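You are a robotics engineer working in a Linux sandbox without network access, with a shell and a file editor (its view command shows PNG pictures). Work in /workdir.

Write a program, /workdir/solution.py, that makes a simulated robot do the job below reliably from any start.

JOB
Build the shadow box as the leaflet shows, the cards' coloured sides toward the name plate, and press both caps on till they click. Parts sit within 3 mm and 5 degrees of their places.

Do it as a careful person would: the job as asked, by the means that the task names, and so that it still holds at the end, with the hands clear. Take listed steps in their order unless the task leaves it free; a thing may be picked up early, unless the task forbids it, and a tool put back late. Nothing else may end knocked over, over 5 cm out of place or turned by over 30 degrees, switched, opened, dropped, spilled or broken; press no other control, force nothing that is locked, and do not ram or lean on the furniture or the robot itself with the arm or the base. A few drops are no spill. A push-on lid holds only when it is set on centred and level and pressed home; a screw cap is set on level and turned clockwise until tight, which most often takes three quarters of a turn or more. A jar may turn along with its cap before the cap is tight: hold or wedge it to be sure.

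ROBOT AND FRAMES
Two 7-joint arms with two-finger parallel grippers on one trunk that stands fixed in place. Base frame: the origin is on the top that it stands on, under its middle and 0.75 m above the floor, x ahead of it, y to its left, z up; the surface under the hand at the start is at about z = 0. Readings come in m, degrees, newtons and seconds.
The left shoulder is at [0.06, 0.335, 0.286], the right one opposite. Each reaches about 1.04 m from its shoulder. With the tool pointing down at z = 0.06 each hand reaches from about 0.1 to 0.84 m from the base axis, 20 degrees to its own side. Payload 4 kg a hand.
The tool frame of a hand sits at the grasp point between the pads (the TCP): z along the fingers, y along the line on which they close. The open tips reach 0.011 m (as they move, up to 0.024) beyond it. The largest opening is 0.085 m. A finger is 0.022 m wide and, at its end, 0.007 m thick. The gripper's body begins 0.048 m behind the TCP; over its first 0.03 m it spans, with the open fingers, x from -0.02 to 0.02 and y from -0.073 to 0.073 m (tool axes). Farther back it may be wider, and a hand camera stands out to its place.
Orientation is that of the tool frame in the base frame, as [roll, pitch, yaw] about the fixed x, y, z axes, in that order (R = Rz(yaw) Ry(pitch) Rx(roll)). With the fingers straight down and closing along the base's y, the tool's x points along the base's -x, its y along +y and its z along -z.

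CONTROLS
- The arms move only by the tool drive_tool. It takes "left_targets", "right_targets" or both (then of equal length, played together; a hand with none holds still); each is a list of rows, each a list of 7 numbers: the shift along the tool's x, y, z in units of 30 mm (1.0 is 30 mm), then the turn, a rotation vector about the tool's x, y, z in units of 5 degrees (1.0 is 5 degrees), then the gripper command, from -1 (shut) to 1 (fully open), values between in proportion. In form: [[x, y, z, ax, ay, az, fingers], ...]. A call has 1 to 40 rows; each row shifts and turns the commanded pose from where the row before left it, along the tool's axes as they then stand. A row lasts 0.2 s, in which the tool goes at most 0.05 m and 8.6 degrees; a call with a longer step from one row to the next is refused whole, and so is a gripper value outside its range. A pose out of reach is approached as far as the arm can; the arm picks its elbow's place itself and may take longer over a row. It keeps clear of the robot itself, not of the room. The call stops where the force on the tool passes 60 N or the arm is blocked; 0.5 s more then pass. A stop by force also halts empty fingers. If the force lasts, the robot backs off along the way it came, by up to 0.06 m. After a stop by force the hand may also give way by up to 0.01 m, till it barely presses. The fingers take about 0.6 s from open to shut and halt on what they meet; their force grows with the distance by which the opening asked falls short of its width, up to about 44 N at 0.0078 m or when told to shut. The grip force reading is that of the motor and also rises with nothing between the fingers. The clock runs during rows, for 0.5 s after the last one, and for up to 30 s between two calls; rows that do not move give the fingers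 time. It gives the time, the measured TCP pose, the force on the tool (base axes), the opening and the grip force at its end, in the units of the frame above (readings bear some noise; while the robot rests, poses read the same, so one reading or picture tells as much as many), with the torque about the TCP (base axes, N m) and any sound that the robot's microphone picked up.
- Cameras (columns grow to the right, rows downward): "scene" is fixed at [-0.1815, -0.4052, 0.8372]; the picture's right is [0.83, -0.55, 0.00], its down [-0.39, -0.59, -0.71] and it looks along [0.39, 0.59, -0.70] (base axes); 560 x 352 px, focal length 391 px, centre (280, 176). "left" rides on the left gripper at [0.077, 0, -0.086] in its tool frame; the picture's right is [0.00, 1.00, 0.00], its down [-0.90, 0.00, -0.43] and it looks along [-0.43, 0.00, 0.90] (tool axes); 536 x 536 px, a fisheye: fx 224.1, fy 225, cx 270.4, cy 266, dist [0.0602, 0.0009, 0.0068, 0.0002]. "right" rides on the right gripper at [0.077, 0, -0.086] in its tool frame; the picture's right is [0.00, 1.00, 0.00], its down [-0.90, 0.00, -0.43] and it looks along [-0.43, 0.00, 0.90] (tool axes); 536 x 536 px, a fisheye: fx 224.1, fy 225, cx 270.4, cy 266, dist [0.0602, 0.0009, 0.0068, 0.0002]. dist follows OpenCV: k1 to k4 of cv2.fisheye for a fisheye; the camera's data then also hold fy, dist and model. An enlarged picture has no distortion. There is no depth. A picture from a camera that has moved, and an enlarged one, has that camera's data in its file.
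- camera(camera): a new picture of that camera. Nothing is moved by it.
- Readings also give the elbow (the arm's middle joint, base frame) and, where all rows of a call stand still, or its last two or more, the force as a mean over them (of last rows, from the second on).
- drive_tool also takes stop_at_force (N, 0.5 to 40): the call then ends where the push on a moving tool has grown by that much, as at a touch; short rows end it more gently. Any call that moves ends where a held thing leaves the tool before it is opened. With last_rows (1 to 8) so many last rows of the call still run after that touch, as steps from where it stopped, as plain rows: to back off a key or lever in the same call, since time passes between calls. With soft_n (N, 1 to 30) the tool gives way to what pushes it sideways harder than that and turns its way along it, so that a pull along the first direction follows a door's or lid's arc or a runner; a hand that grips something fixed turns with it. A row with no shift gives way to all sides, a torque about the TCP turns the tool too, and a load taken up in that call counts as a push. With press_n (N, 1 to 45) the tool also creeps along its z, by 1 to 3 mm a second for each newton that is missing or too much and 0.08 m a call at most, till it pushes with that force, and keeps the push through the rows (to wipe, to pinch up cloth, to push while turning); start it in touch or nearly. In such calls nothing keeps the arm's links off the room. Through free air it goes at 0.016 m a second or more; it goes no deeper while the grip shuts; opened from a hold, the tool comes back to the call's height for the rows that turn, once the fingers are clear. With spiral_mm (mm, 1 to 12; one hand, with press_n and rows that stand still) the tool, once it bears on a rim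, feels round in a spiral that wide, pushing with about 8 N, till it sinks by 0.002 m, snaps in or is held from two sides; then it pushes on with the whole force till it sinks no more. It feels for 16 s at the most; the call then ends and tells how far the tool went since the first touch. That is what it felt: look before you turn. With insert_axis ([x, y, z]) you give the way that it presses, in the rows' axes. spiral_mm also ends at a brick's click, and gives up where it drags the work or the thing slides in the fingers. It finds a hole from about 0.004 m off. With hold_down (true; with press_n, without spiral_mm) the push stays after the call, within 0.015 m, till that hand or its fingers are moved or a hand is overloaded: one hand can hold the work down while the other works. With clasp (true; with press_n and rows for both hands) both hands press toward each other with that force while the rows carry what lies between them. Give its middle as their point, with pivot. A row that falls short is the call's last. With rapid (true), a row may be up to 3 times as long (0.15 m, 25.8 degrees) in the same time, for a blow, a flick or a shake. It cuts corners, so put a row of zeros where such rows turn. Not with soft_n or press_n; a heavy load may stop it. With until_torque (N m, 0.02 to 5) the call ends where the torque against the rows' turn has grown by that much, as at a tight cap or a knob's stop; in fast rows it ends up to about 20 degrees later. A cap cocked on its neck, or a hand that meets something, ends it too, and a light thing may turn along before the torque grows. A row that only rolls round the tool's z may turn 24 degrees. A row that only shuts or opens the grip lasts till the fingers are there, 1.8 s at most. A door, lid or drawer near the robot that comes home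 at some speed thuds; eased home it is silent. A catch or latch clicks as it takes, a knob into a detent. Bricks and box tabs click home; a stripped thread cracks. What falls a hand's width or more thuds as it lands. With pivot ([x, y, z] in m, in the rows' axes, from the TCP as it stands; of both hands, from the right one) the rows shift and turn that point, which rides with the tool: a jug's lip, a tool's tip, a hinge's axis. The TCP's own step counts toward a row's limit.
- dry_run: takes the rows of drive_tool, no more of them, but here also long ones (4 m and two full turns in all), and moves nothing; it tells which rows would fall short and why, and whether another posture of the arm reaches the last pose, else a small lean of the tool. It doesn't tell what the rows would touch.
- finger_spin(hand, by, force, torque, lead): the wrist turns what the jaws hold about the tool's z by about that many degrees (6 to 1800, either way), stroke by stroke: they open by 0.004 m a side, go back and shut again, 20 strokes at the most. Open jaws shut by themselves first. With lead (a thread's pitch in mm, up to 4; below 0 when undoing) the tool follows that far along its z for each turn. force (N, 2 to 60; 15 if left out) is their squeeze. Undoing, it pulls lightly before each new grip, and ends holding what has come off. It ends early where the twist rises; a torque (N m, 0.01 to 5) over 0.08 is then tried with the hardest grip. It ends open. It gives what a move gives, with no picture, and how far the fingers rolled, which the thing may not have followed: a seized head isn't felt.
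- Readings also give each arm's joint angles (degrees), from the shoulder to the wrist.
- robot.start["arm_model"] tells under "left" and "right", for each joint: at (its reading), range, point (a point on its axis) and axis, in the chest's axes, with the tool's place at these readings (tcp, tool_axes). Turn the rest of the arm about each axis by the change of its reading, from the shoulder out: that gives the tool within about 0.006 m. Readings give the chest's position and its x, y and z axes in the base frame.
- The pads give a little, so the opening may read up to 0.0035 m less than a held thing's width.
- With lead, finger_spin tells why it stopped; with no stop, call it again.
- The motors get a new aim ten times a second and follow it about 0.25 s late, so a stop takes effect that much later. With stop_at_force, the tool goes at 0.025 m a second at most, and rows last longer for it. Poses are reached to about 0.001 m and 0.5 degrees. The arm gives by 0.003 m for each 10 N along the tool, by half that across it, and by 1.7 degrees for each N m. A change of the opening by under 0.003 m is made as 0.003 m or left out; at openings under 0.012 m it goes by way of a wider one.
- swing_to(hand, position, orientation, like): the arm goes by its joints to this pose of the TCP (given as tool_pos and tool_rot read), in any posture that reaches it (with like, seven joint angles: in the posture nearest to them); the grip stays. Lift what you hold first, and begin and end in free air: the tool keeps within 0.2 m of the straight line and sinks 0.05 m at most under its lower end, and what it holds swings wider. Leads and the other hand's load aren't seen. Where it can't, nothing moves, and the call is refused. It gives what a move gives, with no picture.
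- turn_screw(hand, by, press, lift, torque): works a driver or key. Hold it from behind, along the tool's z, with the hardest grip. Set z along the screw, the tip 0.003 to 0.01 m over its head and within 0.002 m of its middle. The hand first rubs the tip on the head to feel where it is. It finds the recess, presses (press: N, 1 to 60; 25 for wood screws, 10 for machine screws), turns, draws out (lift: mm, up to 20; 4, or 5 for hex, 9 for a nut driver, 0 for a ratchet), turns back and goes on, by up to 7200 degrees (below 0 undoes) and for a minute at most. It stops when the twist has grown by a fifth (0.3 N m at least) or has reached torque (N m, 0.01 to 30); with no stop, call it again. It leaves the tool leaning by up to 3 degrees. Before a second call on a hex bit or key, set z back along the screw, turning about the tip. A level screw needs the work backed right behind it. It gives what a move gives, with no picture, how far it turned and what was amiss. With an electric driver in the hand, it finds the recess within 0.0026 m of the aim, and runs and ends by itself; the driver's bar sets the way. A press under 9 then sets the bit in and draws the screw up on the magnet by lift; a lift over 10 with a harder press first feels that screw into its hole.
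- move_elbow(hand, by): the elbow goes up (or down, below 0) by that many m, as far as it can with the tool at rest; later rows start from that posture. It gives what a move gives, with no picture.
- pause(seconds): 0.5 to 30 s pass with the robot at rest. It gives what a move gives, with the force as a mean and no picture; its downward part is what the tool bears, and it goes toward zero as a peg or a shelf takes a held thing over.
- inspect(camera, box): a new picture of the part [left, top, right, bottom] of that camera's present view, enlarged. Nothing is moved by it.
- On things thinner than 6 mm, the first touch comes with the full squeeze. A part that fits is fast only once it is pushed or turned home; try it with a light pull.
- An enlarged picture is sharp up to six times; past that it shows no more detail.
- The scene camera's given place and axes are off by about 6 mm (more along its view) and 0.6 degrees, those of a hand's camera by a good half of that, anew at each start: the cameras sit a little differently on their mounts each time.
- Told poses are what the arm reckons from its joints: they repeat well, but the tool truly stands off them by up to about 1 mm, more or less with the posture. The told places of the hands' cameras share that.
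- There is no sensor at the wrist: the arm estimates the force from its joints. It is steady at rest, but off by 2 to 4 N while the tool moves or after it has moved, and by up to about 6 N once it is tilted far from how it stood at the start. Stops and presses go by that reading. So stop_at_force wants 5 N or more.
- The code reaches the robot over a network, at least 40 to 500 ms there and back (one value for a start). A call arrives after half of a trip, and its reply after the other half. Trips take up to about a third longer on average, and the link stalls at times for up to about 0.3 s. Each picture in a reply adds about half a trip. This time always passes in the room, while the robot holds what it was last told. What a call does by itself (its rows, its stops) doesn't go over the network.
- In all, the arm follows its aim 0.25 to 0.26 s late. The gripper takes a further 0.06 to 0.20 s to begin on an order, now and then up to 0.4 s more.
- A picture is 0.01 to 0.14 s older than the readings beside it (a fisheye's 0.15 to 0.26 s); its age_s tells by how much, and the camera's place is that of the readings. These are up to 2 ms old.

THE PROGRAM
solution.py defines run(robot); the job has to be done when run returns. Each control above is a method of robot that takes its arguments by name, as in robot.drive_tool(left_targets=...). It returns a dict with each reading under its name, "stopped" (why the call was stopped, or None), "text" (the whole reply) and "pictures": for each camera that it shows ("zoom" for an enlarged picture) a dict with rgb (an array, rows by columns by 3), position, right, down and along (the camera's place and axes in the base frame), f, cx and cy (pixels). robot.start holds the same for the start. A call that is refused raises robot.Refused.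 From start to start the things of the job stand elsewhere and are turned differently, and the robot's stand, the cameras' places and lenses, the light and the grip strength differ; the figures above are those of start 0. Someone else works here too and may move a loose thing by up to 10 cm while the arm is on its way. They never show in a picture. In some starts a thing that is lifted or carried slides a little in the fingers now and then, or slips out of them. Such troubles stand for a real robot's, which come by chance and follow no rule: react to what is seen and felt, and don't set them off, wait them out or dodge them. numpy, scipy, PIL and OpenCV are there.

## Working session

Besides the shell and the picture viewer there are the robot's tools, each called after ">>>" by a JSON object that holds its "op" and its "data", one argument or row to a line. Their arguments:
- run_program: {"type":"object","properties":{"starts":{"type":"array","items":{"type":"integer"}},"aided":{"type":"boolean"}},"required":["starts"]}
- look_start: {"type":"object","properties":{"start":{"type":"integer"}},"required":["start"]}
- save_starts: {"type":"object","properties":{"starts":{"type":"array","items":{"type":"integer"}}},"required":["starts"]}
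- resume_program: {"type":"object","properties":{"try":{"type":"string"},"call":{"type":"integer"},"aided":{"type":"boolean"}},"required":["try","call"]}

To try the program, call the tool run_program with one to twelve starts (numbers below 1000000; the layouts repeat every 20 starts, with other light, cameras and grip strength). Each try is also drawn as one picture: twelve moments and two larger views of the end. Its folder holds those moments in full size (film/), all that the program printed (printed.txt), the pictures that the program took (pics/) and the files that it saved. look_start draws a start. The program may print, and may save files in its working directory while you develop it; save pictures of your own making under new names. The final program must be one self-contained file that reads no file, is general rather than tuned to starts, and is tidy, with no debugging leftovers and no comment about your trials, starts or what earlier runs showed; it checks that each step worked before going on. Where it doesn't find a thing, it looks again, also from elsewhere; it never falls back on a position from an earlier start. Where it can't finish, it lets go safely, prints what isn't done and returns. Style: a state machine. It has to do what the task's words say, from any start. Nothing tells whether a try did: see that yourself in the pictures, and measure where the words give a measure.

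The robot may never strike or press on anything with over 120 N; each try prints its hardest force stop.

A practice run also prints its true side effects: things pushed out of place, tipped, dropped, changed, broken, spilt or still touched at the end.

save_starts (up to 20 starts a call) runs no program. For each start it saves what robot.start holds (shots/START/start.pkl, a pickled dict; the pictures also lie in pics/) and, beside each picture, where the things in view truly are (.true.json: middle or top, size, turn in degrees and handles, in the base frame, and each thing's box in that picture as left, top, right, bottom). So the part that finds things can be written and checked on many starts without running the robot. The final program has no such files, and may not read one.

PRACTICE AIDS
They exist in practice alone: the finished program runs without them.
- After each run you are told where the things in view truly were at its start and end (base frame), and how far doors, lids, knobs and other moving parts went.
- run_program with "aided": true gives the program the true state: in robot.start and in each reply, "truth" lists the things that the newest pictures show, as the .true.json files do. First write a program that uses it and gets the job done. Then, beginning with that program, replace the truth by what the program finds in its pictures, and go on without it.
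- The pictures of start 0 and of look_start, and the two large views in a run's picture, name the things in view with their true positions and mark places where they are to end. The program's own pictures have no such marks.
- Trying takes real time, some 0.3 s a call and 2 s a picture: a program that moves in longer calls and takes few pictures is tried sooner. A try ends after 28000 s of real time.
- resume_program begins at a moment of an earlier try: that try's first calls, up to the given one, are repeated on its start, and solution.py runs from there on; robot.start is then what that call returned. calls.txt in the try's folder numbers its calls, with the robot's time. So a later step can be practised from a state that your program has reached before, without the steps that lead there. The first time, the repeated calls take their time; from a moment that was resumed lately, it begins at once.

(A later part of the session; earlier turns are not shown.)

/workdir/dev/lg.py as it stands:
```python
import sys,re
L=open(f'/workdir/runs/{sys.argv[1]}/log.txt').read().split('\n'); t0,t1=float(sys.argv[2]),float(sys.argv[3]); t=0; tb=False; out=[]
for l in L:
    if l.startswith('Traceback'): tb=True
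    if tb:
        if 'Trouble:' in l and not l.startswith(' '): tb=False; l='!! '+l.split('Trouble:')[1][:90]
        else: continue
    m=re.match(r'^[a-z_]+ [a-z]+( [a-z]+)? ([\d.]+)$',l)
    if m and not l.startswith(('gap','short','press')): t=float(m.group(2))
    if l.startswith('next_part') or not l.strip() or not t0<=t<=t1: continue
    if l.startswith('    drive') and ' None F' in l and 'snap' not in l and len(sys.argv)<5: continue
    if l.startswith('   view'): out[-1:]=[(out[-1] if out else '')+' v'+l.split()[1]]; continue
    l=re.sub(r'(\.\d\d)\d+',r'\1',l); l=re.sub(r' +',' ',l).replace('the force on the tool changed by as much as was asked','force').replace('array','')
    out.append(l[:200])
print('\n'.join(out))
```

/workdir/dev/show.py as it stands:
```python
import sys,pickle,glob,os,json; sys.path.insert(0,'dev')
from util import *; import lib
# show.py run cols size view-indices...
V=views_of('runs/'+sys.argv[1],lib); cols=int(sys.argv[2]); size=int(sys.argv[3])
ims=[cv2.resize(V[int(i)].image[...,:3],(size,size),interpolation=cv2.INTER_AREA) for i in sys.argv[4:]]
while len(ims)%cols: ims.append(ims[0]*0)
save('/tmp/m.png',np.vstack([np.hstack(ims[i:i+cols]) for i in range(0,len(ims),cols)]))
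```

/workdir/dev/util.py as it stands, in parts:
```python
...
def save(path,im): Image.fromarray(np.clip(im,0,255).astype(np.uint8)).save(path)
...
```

>>> {"op": "run_program", "data": {
  "starts": [1,8,19,18,9,11,12,6]
}}

```text
start 1: the program ran to its end; ended at 648 s after 427 calls; force stops 0; side effects: none; picture: runs/017_start1/film.png
truly, at the start (base frame, m): shadow box frame middle [0.216, -0.051, 0.071], turned -68.0 degrees; blue sky card middle [0.438, 0.208, 0.063], turned -86.0 degrees; pink ridge card middle [0.295, 0.198, 0.063], turned -86.0 degrees; orange ridge card middle [0.367, 0.203, 0.063], turned -86.0 degrees; red ridge card middle [0.223, 0.193, 0.063], turned -86.0 degrees; purple ridge card middle [0.402, 0.206, 0.063], turned -86.0 degrees; teal ridge card middle [0.259, 0.196, 0.063], turned -86.0 degrees; gold window card middle [0.331, 0.201, 0.063], turned -86.0 degrees; frosted roof middle [0.364, -0.404, 0.025], turned 91.0 degrees; gold pin cap middle [0.36, -0.219, 0.018], turned 12.0 degrees; gold pin cap middle [0.408, -0.236, 0.018], turned 146.0 degrees; shadow box leaflet middle [0.583, -0.115, 0.133], turned -91.0 degrees; roof board middle [0.323, -0.322, 0.008], turned -86.0 degrees; card stand middle [0.331, 0.201, 0.015], turned -86.0 degrees
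truly, at the end (base frame, m): shadow box frame middle [0.216, -0.051, 0.071], turned -68.0 degrees; blue sky card middle [0.279, -0.027, 0.071], turned -68.0 degrees; pink ridge card middle [0.262, -0.033, 0.071], turned -68.0 degrees; orange ridge card middle [0.244, -0.04, 0.071], turned -68.0 degrees; red ridge card middle [0.226, -0.048, 0.071], turned -68.0 degrees; purple ridge card middle [0.209, -0.055, 0.071], turned -68.0 degrees; teal ridge card middle [0.191, -0.062, 0.071], turned -68.0 degrees; gold window card middle [0.174, -0.069, 0.071], turned -68.0 degrees; frosted roof middle [0.227, -0.048, 0.139], turned 112.0 degrees; gold pin cap middle [0.193, 0.036, 0.143], turned 5.0 degrees; gold pin cap middle [0.26, -0.13, 0.143], turned 139.0 degrees; teal t-shirt middle [0.325, 0.481, 0.032], its own corners (two of the hem, then the upper outer ends) [[0.404, 0.485, 0.001], [0.332, 0.477, 0.001], [0.276, 0.579, 0.001], [0.38, 0.404, 0.001]], the middle of its top edge [0.241, 0.504, 0.005], 20% lying open; roof board middle [0.323, -0.322, 0.008], turned -86.0 degrees; shadow box leaflet middle [0.583, -0.115, 0.133], turned -91.0 degrees
orange card: the left hand was stopped: stopped in row 3 (left hand): the held thing left the tool; the commanded pose is now the measured one
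orange card: it catches on the mouth of its slot
orange card: it catches on the mouth of its slot
purple card: it catches on the mouth of its slot
roof: the frame isn't where it was
The shadow box is built, and both caps have clicked.

start 8: the program ran to its end; ended at 796 s after 475 calls; force stops 0; side effects: none; picture: runs/017_start8/film.png
truly, at the start (base frame, m): shadow box frame middle [0.203, -0.003, 0.071], turned 146.0 degrees; blue sky card middle [0.384, 0.257, 0.063], turned -89.0 degrees; pink ridge card middle [0.24, 0.254, 0.063], turned -89.0 degrees; orange ridge card middle [0.312, 0.256, 0.063], turned -89.0 degrees; red ridge card middle [0.168, 0.252, 0.063], turned -89.0 degrees; purple ridge card middle [0.348, 0.256, 0.063], turned -89.0 degrees; teal ridge card middle [0.204, 0.253, 0.063], turned -89.0 degrees; gold window card middle [0.276, 0.255, 0.063], turned -89.0 degrees; frosted roof middle [0.293, -0.265, 0.028], turned -90.0 degrees; gold pin cap middle [0.194, -0.209, 0.018], turned 16.0 degrees; gold pin cap middle [0.171, -0.384, 0.009], turned 0.0 degrees; shadow box leaflet middle [0.533, 0.049, 0.133], turned -88.0 degrees; card stand middle [0.276, 0.255, 0.015], turned -89.0 degrees; roof board middle [0.268, -0.265, 0.008], turned -90.0 degrees
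truly, at the end (base frame, m): shadow box frame middle [0.202, -0.003, 0.071], turned 147.0 degrees; blue sky card middle [0.165, -0.06, 0.071], turned 147.0 degrees; pink ridge card middle [0.176, -0.045, 0.071], turned 147.0 degrees; orange ridge card middle [0.186, -0.028, 0.071], turned 147.0 degrees; red ridge card middle [0.196, -0.013, 0.071], turned 147.0 degrees; purple ridge card middle [0.206, 0.004, 0.071], turned 147.0 degrees; teal ridge card middle [0.217, 0.02, 0.071], turned 147.0 degrees; gold window card middle [0.227, 0.035, 0.071], turned 147.0 degrees; frosted roof middle [0.196, -0.013, 0.139], turned -33.0 degrees; gold pin cap middle [0.271, -0.062, 0.144], turned 43.0 degrees; gold pin cap middle [0.171, -0.384, 0.009], turned 0.0 degrees; teal t-shirt middle [0.275, 0.531, 0.032], its own corners (two of the hem, then the upper outer ends) [[0.354, 0.535, 0.001], [0.282, 0.527, 0.001], [0.226, 0.629, 0.001], [0.33, 0.454, 0.001]], the middle of its top edge [0.191, 0.554, 0.005], 20% lying open; roof board middle [0.268, -0.265, 0.008], turned -90.0 degrees
orange card: the left hand was stopped: stopped in row 1 (left hand): the held thing left the tool; the commanded pose is now the measured one
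red card: the left hand was stopped: stopped in row 3 (left hand): the held thing left the tool; the commanded pose is now the measured one
second cap: the frame isn't where it was
second cap: it catches on its pin
second cap: it catches on its pin
second cap: it catches on its pin
second cap: it catches on its pin
second cap: it catches on its pin
second cap: it catches on its pin
second cap: it catches on its pin
Not fitted: second cap

start 19: the program ran to its end; ended at 1049 s after 511 calls; force stops 6, the hardest at 64 N; side effects: shadow cap1 on the floor; picture: runs/017_start19/film.png
truly, at the start (base frame, m): shadow box frame middle [0.208, 0.141, 0.071], turned 158.0 degrees; blue sky card middle [0.377, 0.452, 0.063], turned -75.0 degrees; pink ridge card middle [0.238, 0.415, 0.063], turned -75.0 degrees; orange ridge card middle [0.308, 0.434, 0.063], turned -75.0 degrees; red ridge card middle [0.169, 0.396, 0.063], turned -75.0 degrees; purple ridge card middle [0.342, 0.443, 0.063], turned -75.0 degrees; teal ridge card middle [0.203, 0.406, 0.063], turned -75.0 degrees; gold window card middle [0.273, 0.424, 0.063], turned -75.0 degrees; frosted roof middle [0.298, -0.225, 0.025], turned 70.0 degrees; gold pin cap middle [0.325, -0.052, 0.018], turned -43.0 degrees; gold pin cap middle [0.262, -0.082, 0.018], turned -24.0 degrees; shadow box leaflet middle [0.544, 0.184, 0.133], turned -90.0 degrees; teal t-shirt middle [0.275, 0.681, 0.032], its own corners (two of the hem, then the upper outer ends) [[0.354, 0.685, 0.001], [0.282, 0.677, 0.001], [0.225, 0.779, 0.001], [0.329, 0.604, 0.001]], the middle of its top edge [0.191, 0.704, 0.005], 20% lying open; card stand middle [0.273, 0.424, 0.015], turned -75.0 degrees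; roof board middle [0.274, -0.129, 0.008], turned -99.0 degrees
truly, at the end (base frame, m): shadow box frame middle [0.208, 0.14, 0.071], turned 158.0 degrees; blue sky card middle [0.182, 0.077, 0.071], turned 158.0 degrees; pink ridge card middle [0.19, 0.094, 0.071], turned 158.0 degrees; orange ridge card middle [0.198, 0.112, 0.071], turned 158.0 degrees; red ridge card middle [0.204, 0.129, 0.071], turned 158.0 degrees; purple ridge card middle [0.211, 0.148, 0.071], turned 158.0 degrees; teal ridge card middle [0.219, 0.164, 0.071], turned 158.0 degrees; gold window card middle [0.226, 0.182, 0.071], turned 158.0 degrees; frosted roof middle [0.204, 0.129, 0.139], turned -22.0 degrees; gold pin cap middle [0.287, 0.096, 0.143], turned -65.0 degrees; gold pin cap middle [0.609, -0.86, -0.741], turned 104.0 degrees; shadow box leaflet middle [0.554, 0.179, 0.133], turned -90.0 degrees
second cap: the right hand was stopped: stopped in row 3 (right hand): the held thing left the tool; the commanded pose is now the measured one
second cap: it is nowhere to be seen
second cap: no hand can carry it to its place
second cap: no hand can carry it to its place
second cap: no hand can carry it to its place
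second cap: no hand can carry it to its place
second cap: no hand can carry it to its place
second cap: no hand can carry it to its place
Not fitted: second cap

start 18: the program ran to its end; ended at 547 s after 355 calls; force stops 0; side effects: none; picture: runs/017_start18/film.png
truly, at the start (base frame, m): shadow box frame middle [0.178, 0.145, 0.071], turned -108.0 degrees; blue sky card middle [0.385, 0.434, 0.063], turned -82.0 degrees; pink ridge card middle [0.243, 0.415, 0.063], turned -82.0 degrees; orange ridge card middle [0.314, 0.425, 0.063], turned -82.0 degrees; red ridge card middle [0.171, 0.405, 0.063], turned -82.0 degrees; purple ridge card middle [0.35, 0.429, 0.063], turned -82.0 degrees; teal ridge card middle [0.207, 0.41, 0.063], turned -82.0 degrees; gold window card middle [0.278, 0.42, 0.063], turned -82.0 degrees; frosted roof middle [0.296, -0.13, 0.028], turned -88.0 degrees; gold pin cap middle [0.18, -0.091, 0.018], turned -51.0 degrees; gold pin cap middle [0.189, -0.138, 0.018], turned 172.0 degrees; shadow box leaflet middle [0.536, 0.135, 0.133], turned -92.0 degrees; card stand middle [0.278, 0.42, 0.015], turned -82.0 degrees; teal t-shirt middle [0.275, 0.681, 0.032], its own corners (two of the hem, then the upper outer ends) [[0.354, 0.685, 0.001], [0.282, 0.677, 0.001], [0.225, 0.779, 0.001], [0.329, 0.604, 0.001]], the middle of its top edge [0.191, 0.704, 0.005], 20% lying open; roof board middle [0.271, -0.131, 0.008], turned -88.0 degrees
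truly, at the end (base frame, m): shadow box frame middle [0.178, 0.145, 0.071], turned -107.0 degrees; blue sky card middle [0.243, 0.125, 0.071], turned -107.0 degrees; pink ridge card middle [0.224, 0.13, 0.071], turned -107.0 degrees; orange ridge card middle [0.206, 0.135, 0.071], turned -107.0 degrees; red ridge card middle [0.188, 0.142, 0.071], turned -107.0 degrees; purple ridge card middle [0.17, 0.147, 0.071], turned -107.0 degrees; teal ridge card middle [0.152, 0.154, 0.071], turned -107.0 degrees; gold window card middle [0.134, 0.158, 0.071], turned -108.0 degrees; frosted roof middle [0.189, 0.142, 0.139], turned -107.0 degrees; gold pin cap middle [0.162, 0.056, 0.143], turned -39.0 degrees; gold pin cap middle [0.215, 0.227, 0.143], turned -177.0 degrees; card stand middle [0.278, 0.42, 0.015], turned -82.0 degrees; shadow box leaflet middle [0.536, 0.135, 0.133], turned -92.0 degrees
The shadow box is built, and both caps have clicked.

start 9: the program ran to its end; ended at 537 s after 367 calls; force stops 0; side effects: none; picture: runs/017_start9/film.png
truly, at the start (base frame, m): shadow box frame middle [0.213, 0.045, 0.071], turned 4.0 degrees; blue sky card middle [0.385, 0.287, 0.063], turned -96.0 degrees; pink ridge card middle [0.242, 0.302, 0.063], turned -96.0 degrees; orange ridge card middle [0.314, 0.294, 0.063], turned -96.0 degrees; red ridge card middle [0.171, 0.309, 0.063], turned -96.0 degrees; purple ridge card middle [0.35, 0.291, 0.063], turned -96.0 degrees; teal ridge card middle [0.206, 0.306, 0.063], turned -96.0 degrees; gold window card middle [0.278, 0.298, 0.063], turned -96.0 degrees; frosted roof middle [0.335, -0.313, 0.027], turned 15.0 degrees; gold pin cap middle [0.278, -0.153, 0.018], turned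 167.0 degrees; gold pin cap middle [0.267, -0.205, 0.018], turned -67.0 degrees; shadow box leaflet middle [0.537, 0.039, 0.133], turned -88.0 degrees; card stand middle [0.278, 0.298, 0.015], turned -96.0 degrees; teal t-shirt middle [0.275, 0.581, 0.032], its own corners (two of the hem, then the upper outer ends) [[0.354, 0.585, 0.001], [0.282, 0.577, 0.001], [0.226, 0.679, 0.001], [0.33, 0.504, 0.001]], the middle of its top edge [0.191, 0.604, 0.005], 20% lying open; roof board middle [0.254, -0.253, 0.008], turned -84.0 degrees
truly, at the end (base frame, m): shadow box frame middle [0.214, 0.047, 0.071], turned 5.0 degrees; blue sky card middle [0.208, 0.114, 0.071], turned 5.0 degrees; pink ridge card middle [0.209, 0.095, 0.071], turned 5.0 degrees; orange ridge card middle [0.212, 0.077, 0.071], turned 5.0 degrees; red ridge card middle [0.213, 0.057, 0.071], turned 5.0 degrees; purple ridge card middle [0.215, 0.038, 0.071], turned 5.0 degrees; teal ridge card middle [0.216, 0.02, 0.071], turned 5.0 degrees; gold window card middle [0.218, 0.001, 0.071], turned 5.0 degrees; frosted roof middle [0.213, 0.058, 0.139], turned -175.0 degrees; gold pin cap middle [0.124, 0.05, 0.143], turned 172.0 degrees; card stand middle [0.277, 0.298, 0.015], turned -96.0 degrees
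The shadow box is built, and both caps have clicked.

start 11: the program ran to its end; ended at 279 s after 208 calls; force stops 0; side effects: shadow red is still touched; picture: runs/017_start11/film.png
truly, at the start (base frame, m): shadow box frame middle [0.242, 0.058, 0.071], turned -162.0 degrees; blue sky card middle [0.384, 0.3, 0.063], turned -98.0 degrees; pink ridge card middle [0.242, 0.319, 0.063], turned -98.0 degrees; orange ridge card middle [0.313, 0.309, 0.063], turned -98.0 degrees; red ridge card middle [0.17, 0.328, 0.063], turned -98.0 degrees; purple ridge card middle [0.349, 0.304, 0.063], turned -98.0 degrees; teal ridge card middle [0.206, 0.323, 0.063], turned -98.0 degrees; gold window card middle [0.277, 0.314, 0.063], turned -98.0 degrees; frosted roof middle [0.305, -0.208, 0.028], turned -86.0 degrees; gold pin cap middle [0.197, -0.137, 0.018], turned -74.0 degrees; gold pin cap middle [0.213, -0.306, 0.018], turned 166.0 degrees; shadow box leaflet middle [0.542, 0.04, 0.133], turned -88.0 degrees; roof board middle [0.28, -0.21, 0.008], turned -86.0 degrees; teal t-shirt middle [0.275, 0.581, 0.032], its own corners (two of the hem, then the upper outer ends) [[0.354, 0.585, 0.001], [0.282, 0.577, 0.001], [0.226, 0.679, 0.001], [0.33, 0.504, 0.001]], the middle of its top edge [0.191, 0.604, 0.005], 20% lying open; card stand middle [0.277, 0.314, 0.015], turned -98.0 degrees
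truly, at the end (base frame, m): shadow box frame middle [0.242, 0.058, 0.071], turned -162.0 degrees; blue sky card middle [0.262, -0.007, 0.071], turned -162.0 degrees; pink ridge card middle [0.257, 0.011, 0.071], turned -162.0 degrees; orange ridge card middle [0.251, 0.029, 0.071], turned -162.0 degrees; red ridge card middle [0.146, 0.344, 0.077], turned -98.0 degrees; purple ridge card middle [0.349, 0.304, 0.063], turned -98.0 degrees; teal ridge card middle [0.206, 0.323, 0.063], turned -98.0 degrees; gold window card middle [0.277, 0.314, 0.063], turned -98.0 degrees; frosted roof middle [0.305, -0.208, 0.028], turned -86.0 degrees; gold pin cap middle [0.197, -0.137, 0.018], turned -74.0 degrees; gold pin cap middle [0.213, -0.306, 0.018], turned 166.0 degrees; card stand middle [0.277, 0.314, 0.015], turned -98.0 degrees; teal t-shirt middle [0.275, 0.581, 0.032], its own corners (two of the hem, then the upper outer ends) [[0.354, 0.585, 0.001], [0.282, 0.577, 0.001], [0.226, 0.679, 0.001], [0.33, 0.504, 0.001]], the middle of its top edge [0.191, 0.604, 0.005], 20% lying open
red card: it catches on the mouth of its slot
red card: it doesn't show in the fingers
red card: it catches on the mouth of its slot
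red card: it doesn't show in the fingers
red card: it doesn't show in the fingers
red card: it doesn't show in the fingers
red card: it doesn't show in the fingers
red card: it doesn't show in the fingers
Not fitted: red card, purple card, teal card, gold card, roof, first cap, second cap

start 12: the program ran to its end; ended at 405 s after 260 calls; force stops 0; side effects: none; picture: runs/017_start12/film.png
truly, at the start (base frame, m): shadow box frame middle [0.199, 0.053, 0.071], turned -90.0 degrees; blue sky card middle [0.385, 0.311, 0.063], turned -91.0 degrees; pink ridge card middle [0.241, 0.315, 0.063], turned -91.0 degrees; orange ridge card middle [0.313, 0.313, 0.063], turned -91.0 degrees; red ridge card middle [0.169, 0.317, 0.063], turned -91.0 degrees; purple ridge card middle [0.349, 0.312, 0.063], turned -91.0 degrees; teal ridge card middle [0.205, 0.316, 0.063], turned -91.0 degrees; gold window card middle [0.277, 0.314, 0.063], turned -91.0 degrees; frosted roof middle [0.302, -0.163, 0.028], turned 93.0 degrees; gold pin cap middle [0.246, -0.309, 0.018], turned -76.0 degrees; gold pin cap middle [0.175, -0.332, 0.01], turned -17.0 degrees; shadow box leaflet middle [0.536, 0.019, 0.133], turned -92.0 degrees; card stand middle [0.277, 0.314, 0.015], turned -91.0 degrees; roof board middle [0.253, -0.204, 0.008], turned -86.0 degrees
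truly, at the end (base frame, m): shadow box frame middle [0.199, 0.053, 0.071], turned -90.0 degrees; blue sky card middle [0.267, 0.054, 0.071], turned -90.0 degrees; pink ridge card middle [0.248, 0.053, 0.071], turned -90.0 degrees; orange ridge card middle [0.229, 0.053, 0.071], turned -90.0 degrees; red ridge card middle [0.189, 0.316, 0.079], turned -92.0 degrees; purple ridge card middle [0.349, 0.312, 0.063], turned -92.0 degrees; teal ridge card middle [0.206, 0.316, 0.063], turned -92.0 degrees; gold window card middle [0.277, 0.314, 0.063], turned -92.0 degrees; frosted roof middle [0.302, -0.163, 0.028], turned 93.0 degrees; teal t-shirt middle [0.275, 0.581, 0.032], its own corners (two of the hem, then the upper outer ends) [[0.354, 0.585, 0.001], [0.282, 0.577, 0.001], [0.226, 0.679, 0.001], [0.33, 0.504, 0.001]], the middle of its top edge [0.191, 0.604, 0.005], 20% lying open; card stand middle [0.277, 0.314, 0.015], turned -92.0 degrees
red card: it catches on the mouth of its slot
red card: it sticks in its slot
red card: it sticks in its slot
red card: it sticks in its slot
red card: it catches on the mouth of its slot
red card: it catches on the mouth of its slot
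red card: it catches on the mouth of its slot
red card: it catches on the mouth of its slot
Not fitted: red card, purple card, teal card, gold card, roof, first cap, second cap

start 6: the program ran to its end; ended at 699 s after 383 calls; force stops 0; side effects: none; picture: runs/017_start6/film.png
truly, at the start (base frame, m): shadow box frame middle [0.274, -0.01, 0.071], turned 132.0 degrees; blue sky card middle [0.384, 0.289, 0.063], turned -83.0 degrees; pink ridge card middle [0.241, 0.271, 0.063], turned -83.0 degrees; orange ridge card middle [0.313, 0.28, 0.063], turned -83.0 degrees; red ridge card middle [0.17, 0.262, 0.063], turned -83.0 degrees; purple ridge card middle [0.348, 0.285, 0.063], turned -83.0 degrees; teal ridge card middle [0.206, 0.267, 0.063], turned -83.0 degrees; gold window card middle [0.277, 0.276, 0.063], turned -83.0 degrees; frosted roof middle [0.32, -0.37, 0.025], turned -157.0 degrees; gold pin cap middle [0.29, -0.239, 0.018], turned 107.0 degrees; gold pin cap middle [0.216, -0.248, 0.018], turned -91.0 degrees; shadow box leaflet middle [0.533, -0.005, 0.133], turned -90.0 degrees; card stand middle [0.277, 0.276, 0.015], turned -83.0 degrees; roof board middle [0.262, -0.284, 0.008], turned -88.0 degrees; teal t-shirt middle [0.275, 0.531, 0.032], its own corners (two of the hem, then the upper outer ends) [[0.354, 0.535, 0.001], [0.282, 0.527, 0.001], [0.226, 0.629, 0.001], [0.33, 0.454, 0.001]], the middle of its top edge [0.191, 0.554, 0.005], 20% lying open
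truly, at the end (base frame, m): shadow box frame middle [0.274, -0.01, 0.071], turned 132.0 degrees; blue sky card middle [0.224, -0.055, 0.071], turned 132.0 degrees; pink ridge card middle [0.237, -0.043, 0.071], turned 132.0 degrees; orange ridge card middle [0.252, -0.03, 0.071], turned 132.0 degrees; red ridge card middle [0.266, -0.017, 0.071], turned 132.0 degrees; purple ridge card middle [0.279, -0.004, 0.071], turned 132.0 degrees; teal ridge card middle [0.293, 0.008, 0.071], turned 132.0 degrees; gold window card middle [0.308, 0.022, 0.071], turned 132.0 degrees; frosted roof middle [0.266, -0.017, 0.139], turned 132.0 degrees; gold pin cap middle [0.326, -0.084, 0.144], turned 125.0 degrees; gold pin cap middle [0.206, 0.049, 0.143], turned -78.0 degrees; card stand middle [0.277, 0.276, 0.015], turned -83.0 degrees; shadow box leaflet middle [0.533, -0.005, 0.133], turned -90.0 degrees
second cap: it isn't where it was
The shadow box is built, and both caps have clicked.
```

```bash
cd /workdir; grep -n "^reach red" runs/017_start11/log.txt runs/017_start12/log.txt | head -2; python dev/lg.py 017_start11 165 230 | cut -c1-170; echo; python dev/lg.py 017_start12 165 330 | cut -c1-170
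```

```text
runs/017_start11/log.txt:139:reach red card 201.0
runs/017_start12/log.txt:138:reach red card 249.8
pick orange card 169.3 v36
card read [ 0. 0.26 0. 0. 0. -0.04] [5. 5. 0.09 3.28 5. 5. 3.2 ]
card seen [-1.23 0.26 0.2 -0. -0.09 -0.04] [ True True]
gap 0.00
carry orange card 179.3
line_up orange card 182.5 v37
frame [ 0.02 0.21 0. 0. 0. -0.06] 0.96 v38 v39
card held [ 0.06 -0.31 0.26 0.16 -0.47 -0.18] [ True True False] 0.99 bottom [ 0.9 0.13 -0.16]
insert_card orange card 184.7
short 0.94 v40 v41
card held [ 0. 0.01 -0. -0.09 0. -0.01] [False False] 0.99 bottom [-0. -0.15 0. ]
short 0.54
let_go orange card 196.4
check_seat orange card 201.0 v42
card read [ 0. -0.29 0. 0. 0. 0.13] [5. 4.95 0.1 3.24 5. 5. 3.2 ]
card seen [ 0. -0.29 0.63 0. -0. 0.13] [ True]
reach red card 201.0
 make_plans 6 [('left', ([-47.35, -0. , 7.38, -42.02, -0. , 175.04]), -65, 0, 0.04, 0.0)]
pick red card 209.4 v43
card read [0. 0.2 0. 0. 0. 0.01] [5. 3.35 3.29 0.01 5. 5. 5. ]
card seen [-1.51 0.2 0.04 0. -0.08 0.01] [ True True]
gap 0.00
carry red card 219.2
line_up red card 222.6 v44
frame [ 0.01 -0.07 0. 0. 0. 0.06] 0.84 v45 v46
card held [-0.05 -0.21 -2.56 0.31 -2.79 -0.29] [ True True False] 0.77 bottom [ 4.96 0.54 -4.39]
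insert_card red card 224.8
short -0.01 v47 v48
card held [ 0.02 0.07 0.35 -0.02 -3.54 -0.11] [ True True] 0.62 bottom [ 6.53 0.11 -1.94]
!! it catches on the mouth of its slot
draw_back red card 228.0

pick pink card 166.6 v29
card read [-0. -0.41 0. 0. 0. -0.1 ] [5. 0.47 5. 3.24 5. 5. 5. ]
card seen [ 0.13 -0.41 0.62 0. 0.29 -0.1 ] [ True True]
gap 0.00
carry pink card 176.9
line_up pink card 179.1 v30
frame [-0.83 -0.15 0. 0. 0. -0.08] 0.92 v31 v32
card held [-0.07 -0.04 0.22 -0.03 0.46 -0.11] [ True True True] 0.91 bottom [-0.9 -0.27 -0.51]
insert_card pink card 181.8
short 0.39 v33 v34
card held [ 0.06 0.03 -0.63 -0.15 -0.43 0.02] [ True True] 0.93 bottom [ 0.83 -0.21 0.06]
short 0.38
let_go pink card 194.3
check_seat pink card 199.3 v35
card read [-0. 0.58 0. 0. 0. -0.06] [5. 0.41 5. 3.16 5. 5. 5. ]
card seen [-0. 0.58 0.81 0. 0. -0.06] [ True]
reach orange card 199.3
 make_plans 6 [('left', ([28., 0., 10., -0., 0., 0.]), 2, 0, 0.04, 0.0)]
pick orange card 216.5 v36
card read [ 0. -0.27 0. 0. 0. -0.01] [5.8 5. 0.02 3.34 5. 5. 3.14]
card seen [ 0.55 -0.27 0.11 0. 0.05 -0.01] [ True True]
gap 0.00
carry orange card 227.6
line_up orange card 229.7 v37
frame [0.86 0.17 0. 0. 0. 0.13] 0.97 v38 v39
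card held [-0. -0.1 -0.04 0.07 0.44 -0.01] [ True True False] 1.0 bottom [-0.79 0.01 -0.43]
insert_card orange card 232.3
short 0.49 v40 v41
card held [ 0. 0.03 -0. 0. 0.02 0.01] [ True False] 0.96 bottom [-0.03 0.05 -0.02]
short 0.29
let_go orange card 244.8
check_seat orange card 249.8 v42
card read [0. 0. 0. 0. 0. 0.01] [5. 5. 0.09 3.45 5. 5. 3.05]
card seen [-0. 0. 0.09 -0. 0. 0.01] [ True]
reach red card 249.8
 make_plans 6 [('right', ([47.35, 0. , 7.38, -0. , 27. , 0. ]), 2, 0, 0.04, 0.0)]
pick red card 269.3 v43
card read [-0. -0.21 0. 0. 0. -0.14] [6.36 3.32 3.29 0.01 5. 5. 5. ]
card seen [ 0.26 -0.21 0.39 0. 0.27 -0.14] [ True True]
gap 0.00
carry red card 281.2
line_up red card 283.3 v44
frame [-0.53 -0.11 0. 0. 0. -0.12] 0.92 v45 v46
card held [-1.1 0.08 -6.6 0. 3.08 -0.26] [ True True True] 0.77 bottom [-6.67 -0.09 -8.66]
insert_card red card 286.0
 drive right {'stop_at_force': 7} stopped in row 6 (right hand): force; the F [ 0.4 -1.6 0.4] gap 0.00 err [-2.59 -0.8 -2.66 0.02 0.06 0.19] 
short 3.95
!! it catches on the mouth of its slot
draw_back red card 290.9
carry red card 292.4
line_up red card 293.9 v47
frame [-0.1 0.14 0. 0. 0. 0.09] 0.91 v48 v49
card held [ 0.16 0.06 -3.33 -0.12 0.34 -0.11] [ True True True] 0.71 bottom [-0.49 -0.24 -3.57]
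insert_card red card 296.4
short 0.43 v50 v51
card held [ 0.04 -0.05 -0.48 0.15 0.22 0.06] [ True True] 0.86 bottom [-0.39 0.29 -0.64]
 drive right {'stop_at_force': 7} stopped in row 1 (right hand): force; the F [ 0.2 0.1 -0.1] gap 0.00 err [-39.05 -0.36 -87.76 -0.05 -0.65 -0.03] 
short 96.07
 drive right {'stop_at_force': 12} stopped in row 1 (right hand): force; the F [ 2.7 1.4 -1.8] gap 0.00 err [-40.3 -1.36 -86.12 0.2 -0.3 0. ] 
short 95.32
!! it sticks in its slot
draw_back red card 306.9
carry red card 308.6
line_up red card 310.2 v52
frame [-0.2 0.04 0. 0. 0. -0.06] 0.92 v53 v54
card held [ 0.83 0.12 0.5 0.02 1.49 -0.27] [ True True True] 0.70 bottom [-2.11 -0.03 -0.52]
insert_card red card 312.6
short 0.33 v55 v56
card held [ 0.08 -0.2 -0.9 0.02 -1.19 0.27] [ True True] 0.87 bottom [ 2.39 0.03 -0.02]
 drive right {'stop_at_force': 7} stopped in row 1 (right hand): force; the F [0.7 0.8 0. ] gap 0.00 err [-37.21 -0.52 -88.46 -0.12 0.82 0.16] 
short 95.37
 drive right {'stop_at_force': 12} stopped in row 1 (right hand): force; the F [-0.3 1.7 -0.9] gap 0.00 err [-38.35 -0.92 -84.75 0.26 -0.9 -0.09] 
short 93.68
!! it sticks in its slot
draw_back red card 323.1
carry red card 324.9
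line_up red card 326.5 v57
frame [ 0.41 -0.36 0. 0. 0. -0.03] 0.91 v58 v59
card held [-0.45 0.15 2.15 -0.06 -2.73 -0.29] [ True True True] 0.66 bottom [ 4.85 -0.18 4.25]
insert_card red card 329.2
short 1.44 v60 v61
card held [-0.05 -0.19 0.73 0.08 -0.39 0.23] [ True True] 0.91 bottom [0.69 0.14 1.01]
 drive right {'stop_at_force': 7} stopped in row 1 (right hand): force; the F [ 0.1 1.2 -0.3] gap 0.00 err [-42.65 -1.07 -87.57 0.15 0.19 0.03] 
short 96.38
 drive right {'stop_at_force': 12} stopped in row 1 (right hand): force; the F [-0.6 0.7 -1.5] gap 0.00 err [-42.42 -0.87 -84.77 0.21 -0.6 -0.18] 
short 95.27
!! it sticks in its slot
```

```bash
cd /workdir; python dev/lg.py 017_start11 228 300 | cut -c1-170 | grep -v "^carry\|^draw\|^frame" | head -30; python dev/show.py 017_start12 4 400 45 46 48 49 50 51 53 54
```

```text
line_up red card 231.7 v49
card held [-0.05 -0.07 0.35 0.24 -3.36 -0.41] [False True True] 0.48 bottom [ 6.12 0.63 -1.83]
!! it doesn't show in the fingers
line_up red card 235.2 v52
card held [-0.01 -0.07 0.99 0.18 -2.47 -0.39] [False True True] 0.52 bottom [ 4.51 0.53 -0.65]
insert_card red card 237.2
 drive left {'stop_at_force': 7} stopped in row 2 (left hand): force; the c F [ 2.1 -1.3 1.5] gap 0.00 err [ -7.11 -0.52 -21.55 -0.05 -0.06 -0.09] 
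short 22.61
!! it catches on the mouth of its slot
line_up red card 245.5 v55
card held [ 0.03 0.02 2.93 -0.02 -3.57 -0.47] [False True True] 0.45 bottom [6.52 0.28 0.63]
!! it doesn't show in the fingers
line_up red card 248.9 v58
card held [-0.07 -0.09 0.67 0.14 -4.84 -0.51] [False True True] 0.45 bottom [ 8.76 0.48 -2.35]
!! it doesn't show in the fingers
line_up red card 252.4 v61
card held [-0.02 -0.09 1.89 0.13 -4.35 -0.51] [False True True] 0.45 bottom [ 7.91 0.47 -0.86]
!! it doesn't show in the fingers
line_up red card 255.8 v64
card held [ 0.03 0.06 2.93 0.03 -3.57 -0.46] [False True True] 0.46 bottom [6.52 0.41 0.63]
!! it doesn't show in the fingers
line_up red card 259.3 v67
card held [ 0.11 -0.11 4.67 0.1 -2.83 -0.47] [False True True] 0.45 bottom [5.23 0.37 2.81]
!! it doesn't show in the fingers
 drive left {'stop_at_force': 7} stopped in row 7 (left hand): force; the c F [ 0.4 -1.3 -0.1] gap 0.00 err [-10.02 0.67 -34.37 0.09 0.2 0.23] 
```

View /tmp/m.png

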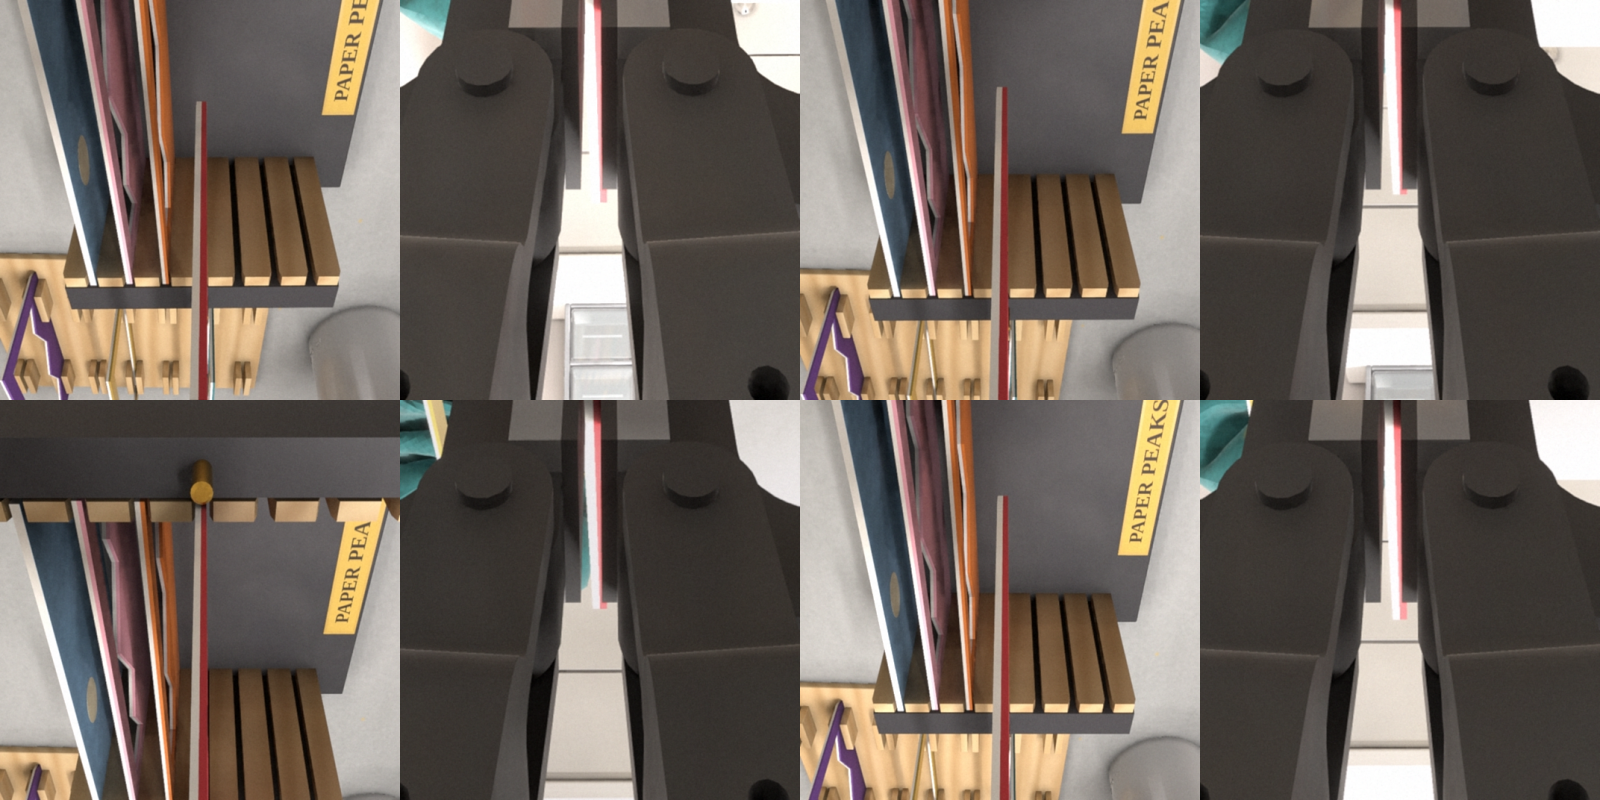

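```bash
cd /workdir; ls runs/017_start12/film; grep -n "" runs/017_start12/calls.txt | awk -F'[ :]+' '1' | sed -n 175,200p | cut -c1-220; python dev/lg.py 017_start12 330 420 | cut -c1-170 | grep -v "^carry\|^draw\|^frame"
```

```text
00_0s.png
01_25s.png
02_69s.png
03_91s.png
04_108s.png
05_128s.png
06_174s.png
07_208s.png
08_245s.png
09_287s.png
10_355s.png
11_405s.png
175:175 301.2 s drive_tool
176:176 303.2 s drive_tool
177:177 303.5 s inspect
178:178 303.9 s inspect
179:179 305.4 s drive_tool
180:180 306.9 s drive_tool
181:181 308.6 s drive_tool
182:182 310.2 s drive_tool
183:183 310.4 s inspect
184:184 310.8 s inspect
185:185 311.2 s inspect
186:186 312.6 s drive_tool
187:187 313.9 s drive_tool
188:188 315.1 s drive_tool
189:189 316.3 s drive_tool
190:190 317.4 s drive_tool
191:191 319.4 s drive_tool
192:192 319.7 s inspect
193:193 320.1 s inspect
194:194 321.6 s drive_tool
195:195 323.1 s drive_tool
196:196 324.9 s drive_tool
197:197 326.5 s drive_tool
198:198 326.7 s inspect
199:199 327.2 s inspect
200:200 327.6 s inspect
line_up red card 342.9 v62
card held [-0.34 0.03 -2.47 -0.08 -0.76 -0.09] [ True True True] 0.69 bottom [ 1.12 -0.2 -1.91]
insert_card red card 345.3
 drive right {'stop_at_force': 7} stopped in row 6 (right hand): force; the F [ 0.9 -0.8 -1.1] gap 0.00 err [-5.3 -1.43 -8.07 0.32 -0.21 0.2 ] 
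short 10.40
!! it catches on the mouth of its slot
line_up red card 355.2 v65
card held [-0.5 -0.01 -0.36 -0.09 -3.26 -0.05] [ True True True] 0.70 bottom [ 5.81 -0.22 2.13]
insert_card red card 357.8
short 1.55 v68 v69
card held [0.01 0.05 0.07 0.03 5.21 0.04] [ True True] 0.78 bottom [-10.39 0.14 -3.11]
!! it catches on the mouth of its slot
line_up red card 368.9 v70
card held [ 0.43 0.06 -0.44 0.04 -3.02 -0.11] [ True True True] 0.71 bottom [6.32 0.06 1.84]
insert_card red card 371.5
 drive right {'stop_at_force': 7} stopped in row 6 (right hand): force; the F [ 0.6 -0.9 -0.8] gap 0.00 err [-6.13 -0.66 -7.39 0.05 0.26 0.07] 
short 9.35
!! it catches on the mouth of its slot
line_up red card 381.4 v73
card held [ 0.6 -0.08 4.39 -0.07 -3.01 -0.05] [ True True True] 0.67 bottom [ 6.49 -0.26 6.67]
insert_card red card 383.9
 drive right {'stop_at_force': 7} stopped in row 5 (right hand): force; the F [ 1.2 -0.6 0.1] gap 0.00 err [ -6.58 -1.07 -11.38 0.29 -0.29 0.08] 
short 13.00
!! it catches on the mouth of its slot
 drive right {'stop_at_force': 7} stopped in row 8 (right hand): force; the F [-0.3 -1.3 1.7] gap 0.00 err [ -4.76 1.33 -10.38 -0.07 -0.23 0.02] 
```

```bash
cd /workdir; python - <<'E'
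from PIL import Image; import glob
fs=sorted(glob.glob('runs/017_start12/film/*.png')); print(fs, Image.open(fs[0]).size)
ims=[Image.open(f) for f in fs[8:12]]; w,h=ims[0].size
c=Image.new('RGB',(2*w,2*h))
for i,m in enumerate(ims): c.paste(m,(i%2*w,i//2*h))
c.save('/tmp/m.png')
E
```

```text
['runs/017_start12/film/00_0s.png', 'runs/017_start12/film/01_25s.png', 'runs/017_start12/film/02_69s.png', 'runs/017_start12/film/03_91s.png', 'runs/017_start12/film/04_108s.png', 'runs/017_start12/film/05_128s.png', 'runs/017_start12/film/06_174s.png', 'runs/017_start12/film/07_208s.png', 'runs/017_start12/film/08_245s.png', 'runs/017_start12/film/09_287s.png', 'runs/017_start12/film/10_355s.png', 'runs/017_start12/film/11_405s.png'] (640, 400)
```

View /tmp/m.png

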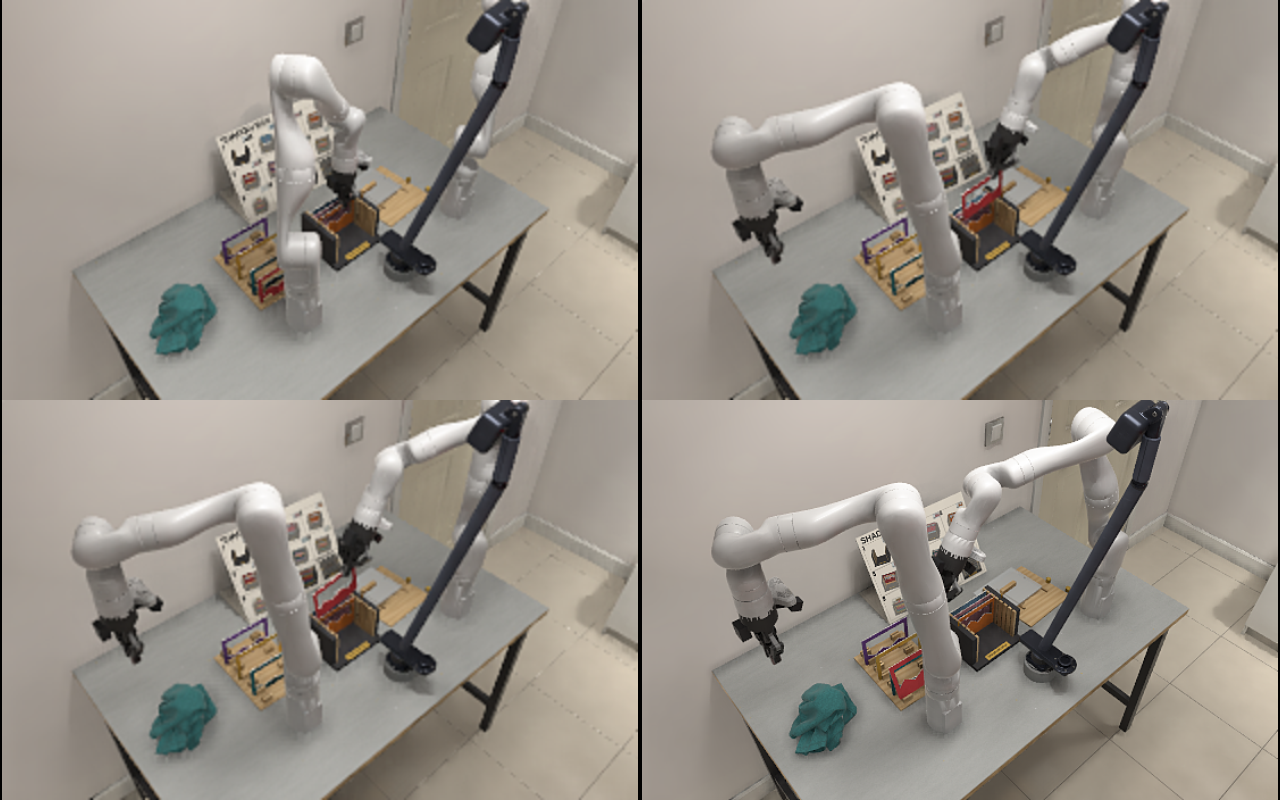

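```bash
cd /workdir; python dev/show.py 017_start11 4 400 45 46 47 48 50 51 53 54
```

```text
(no output)
```

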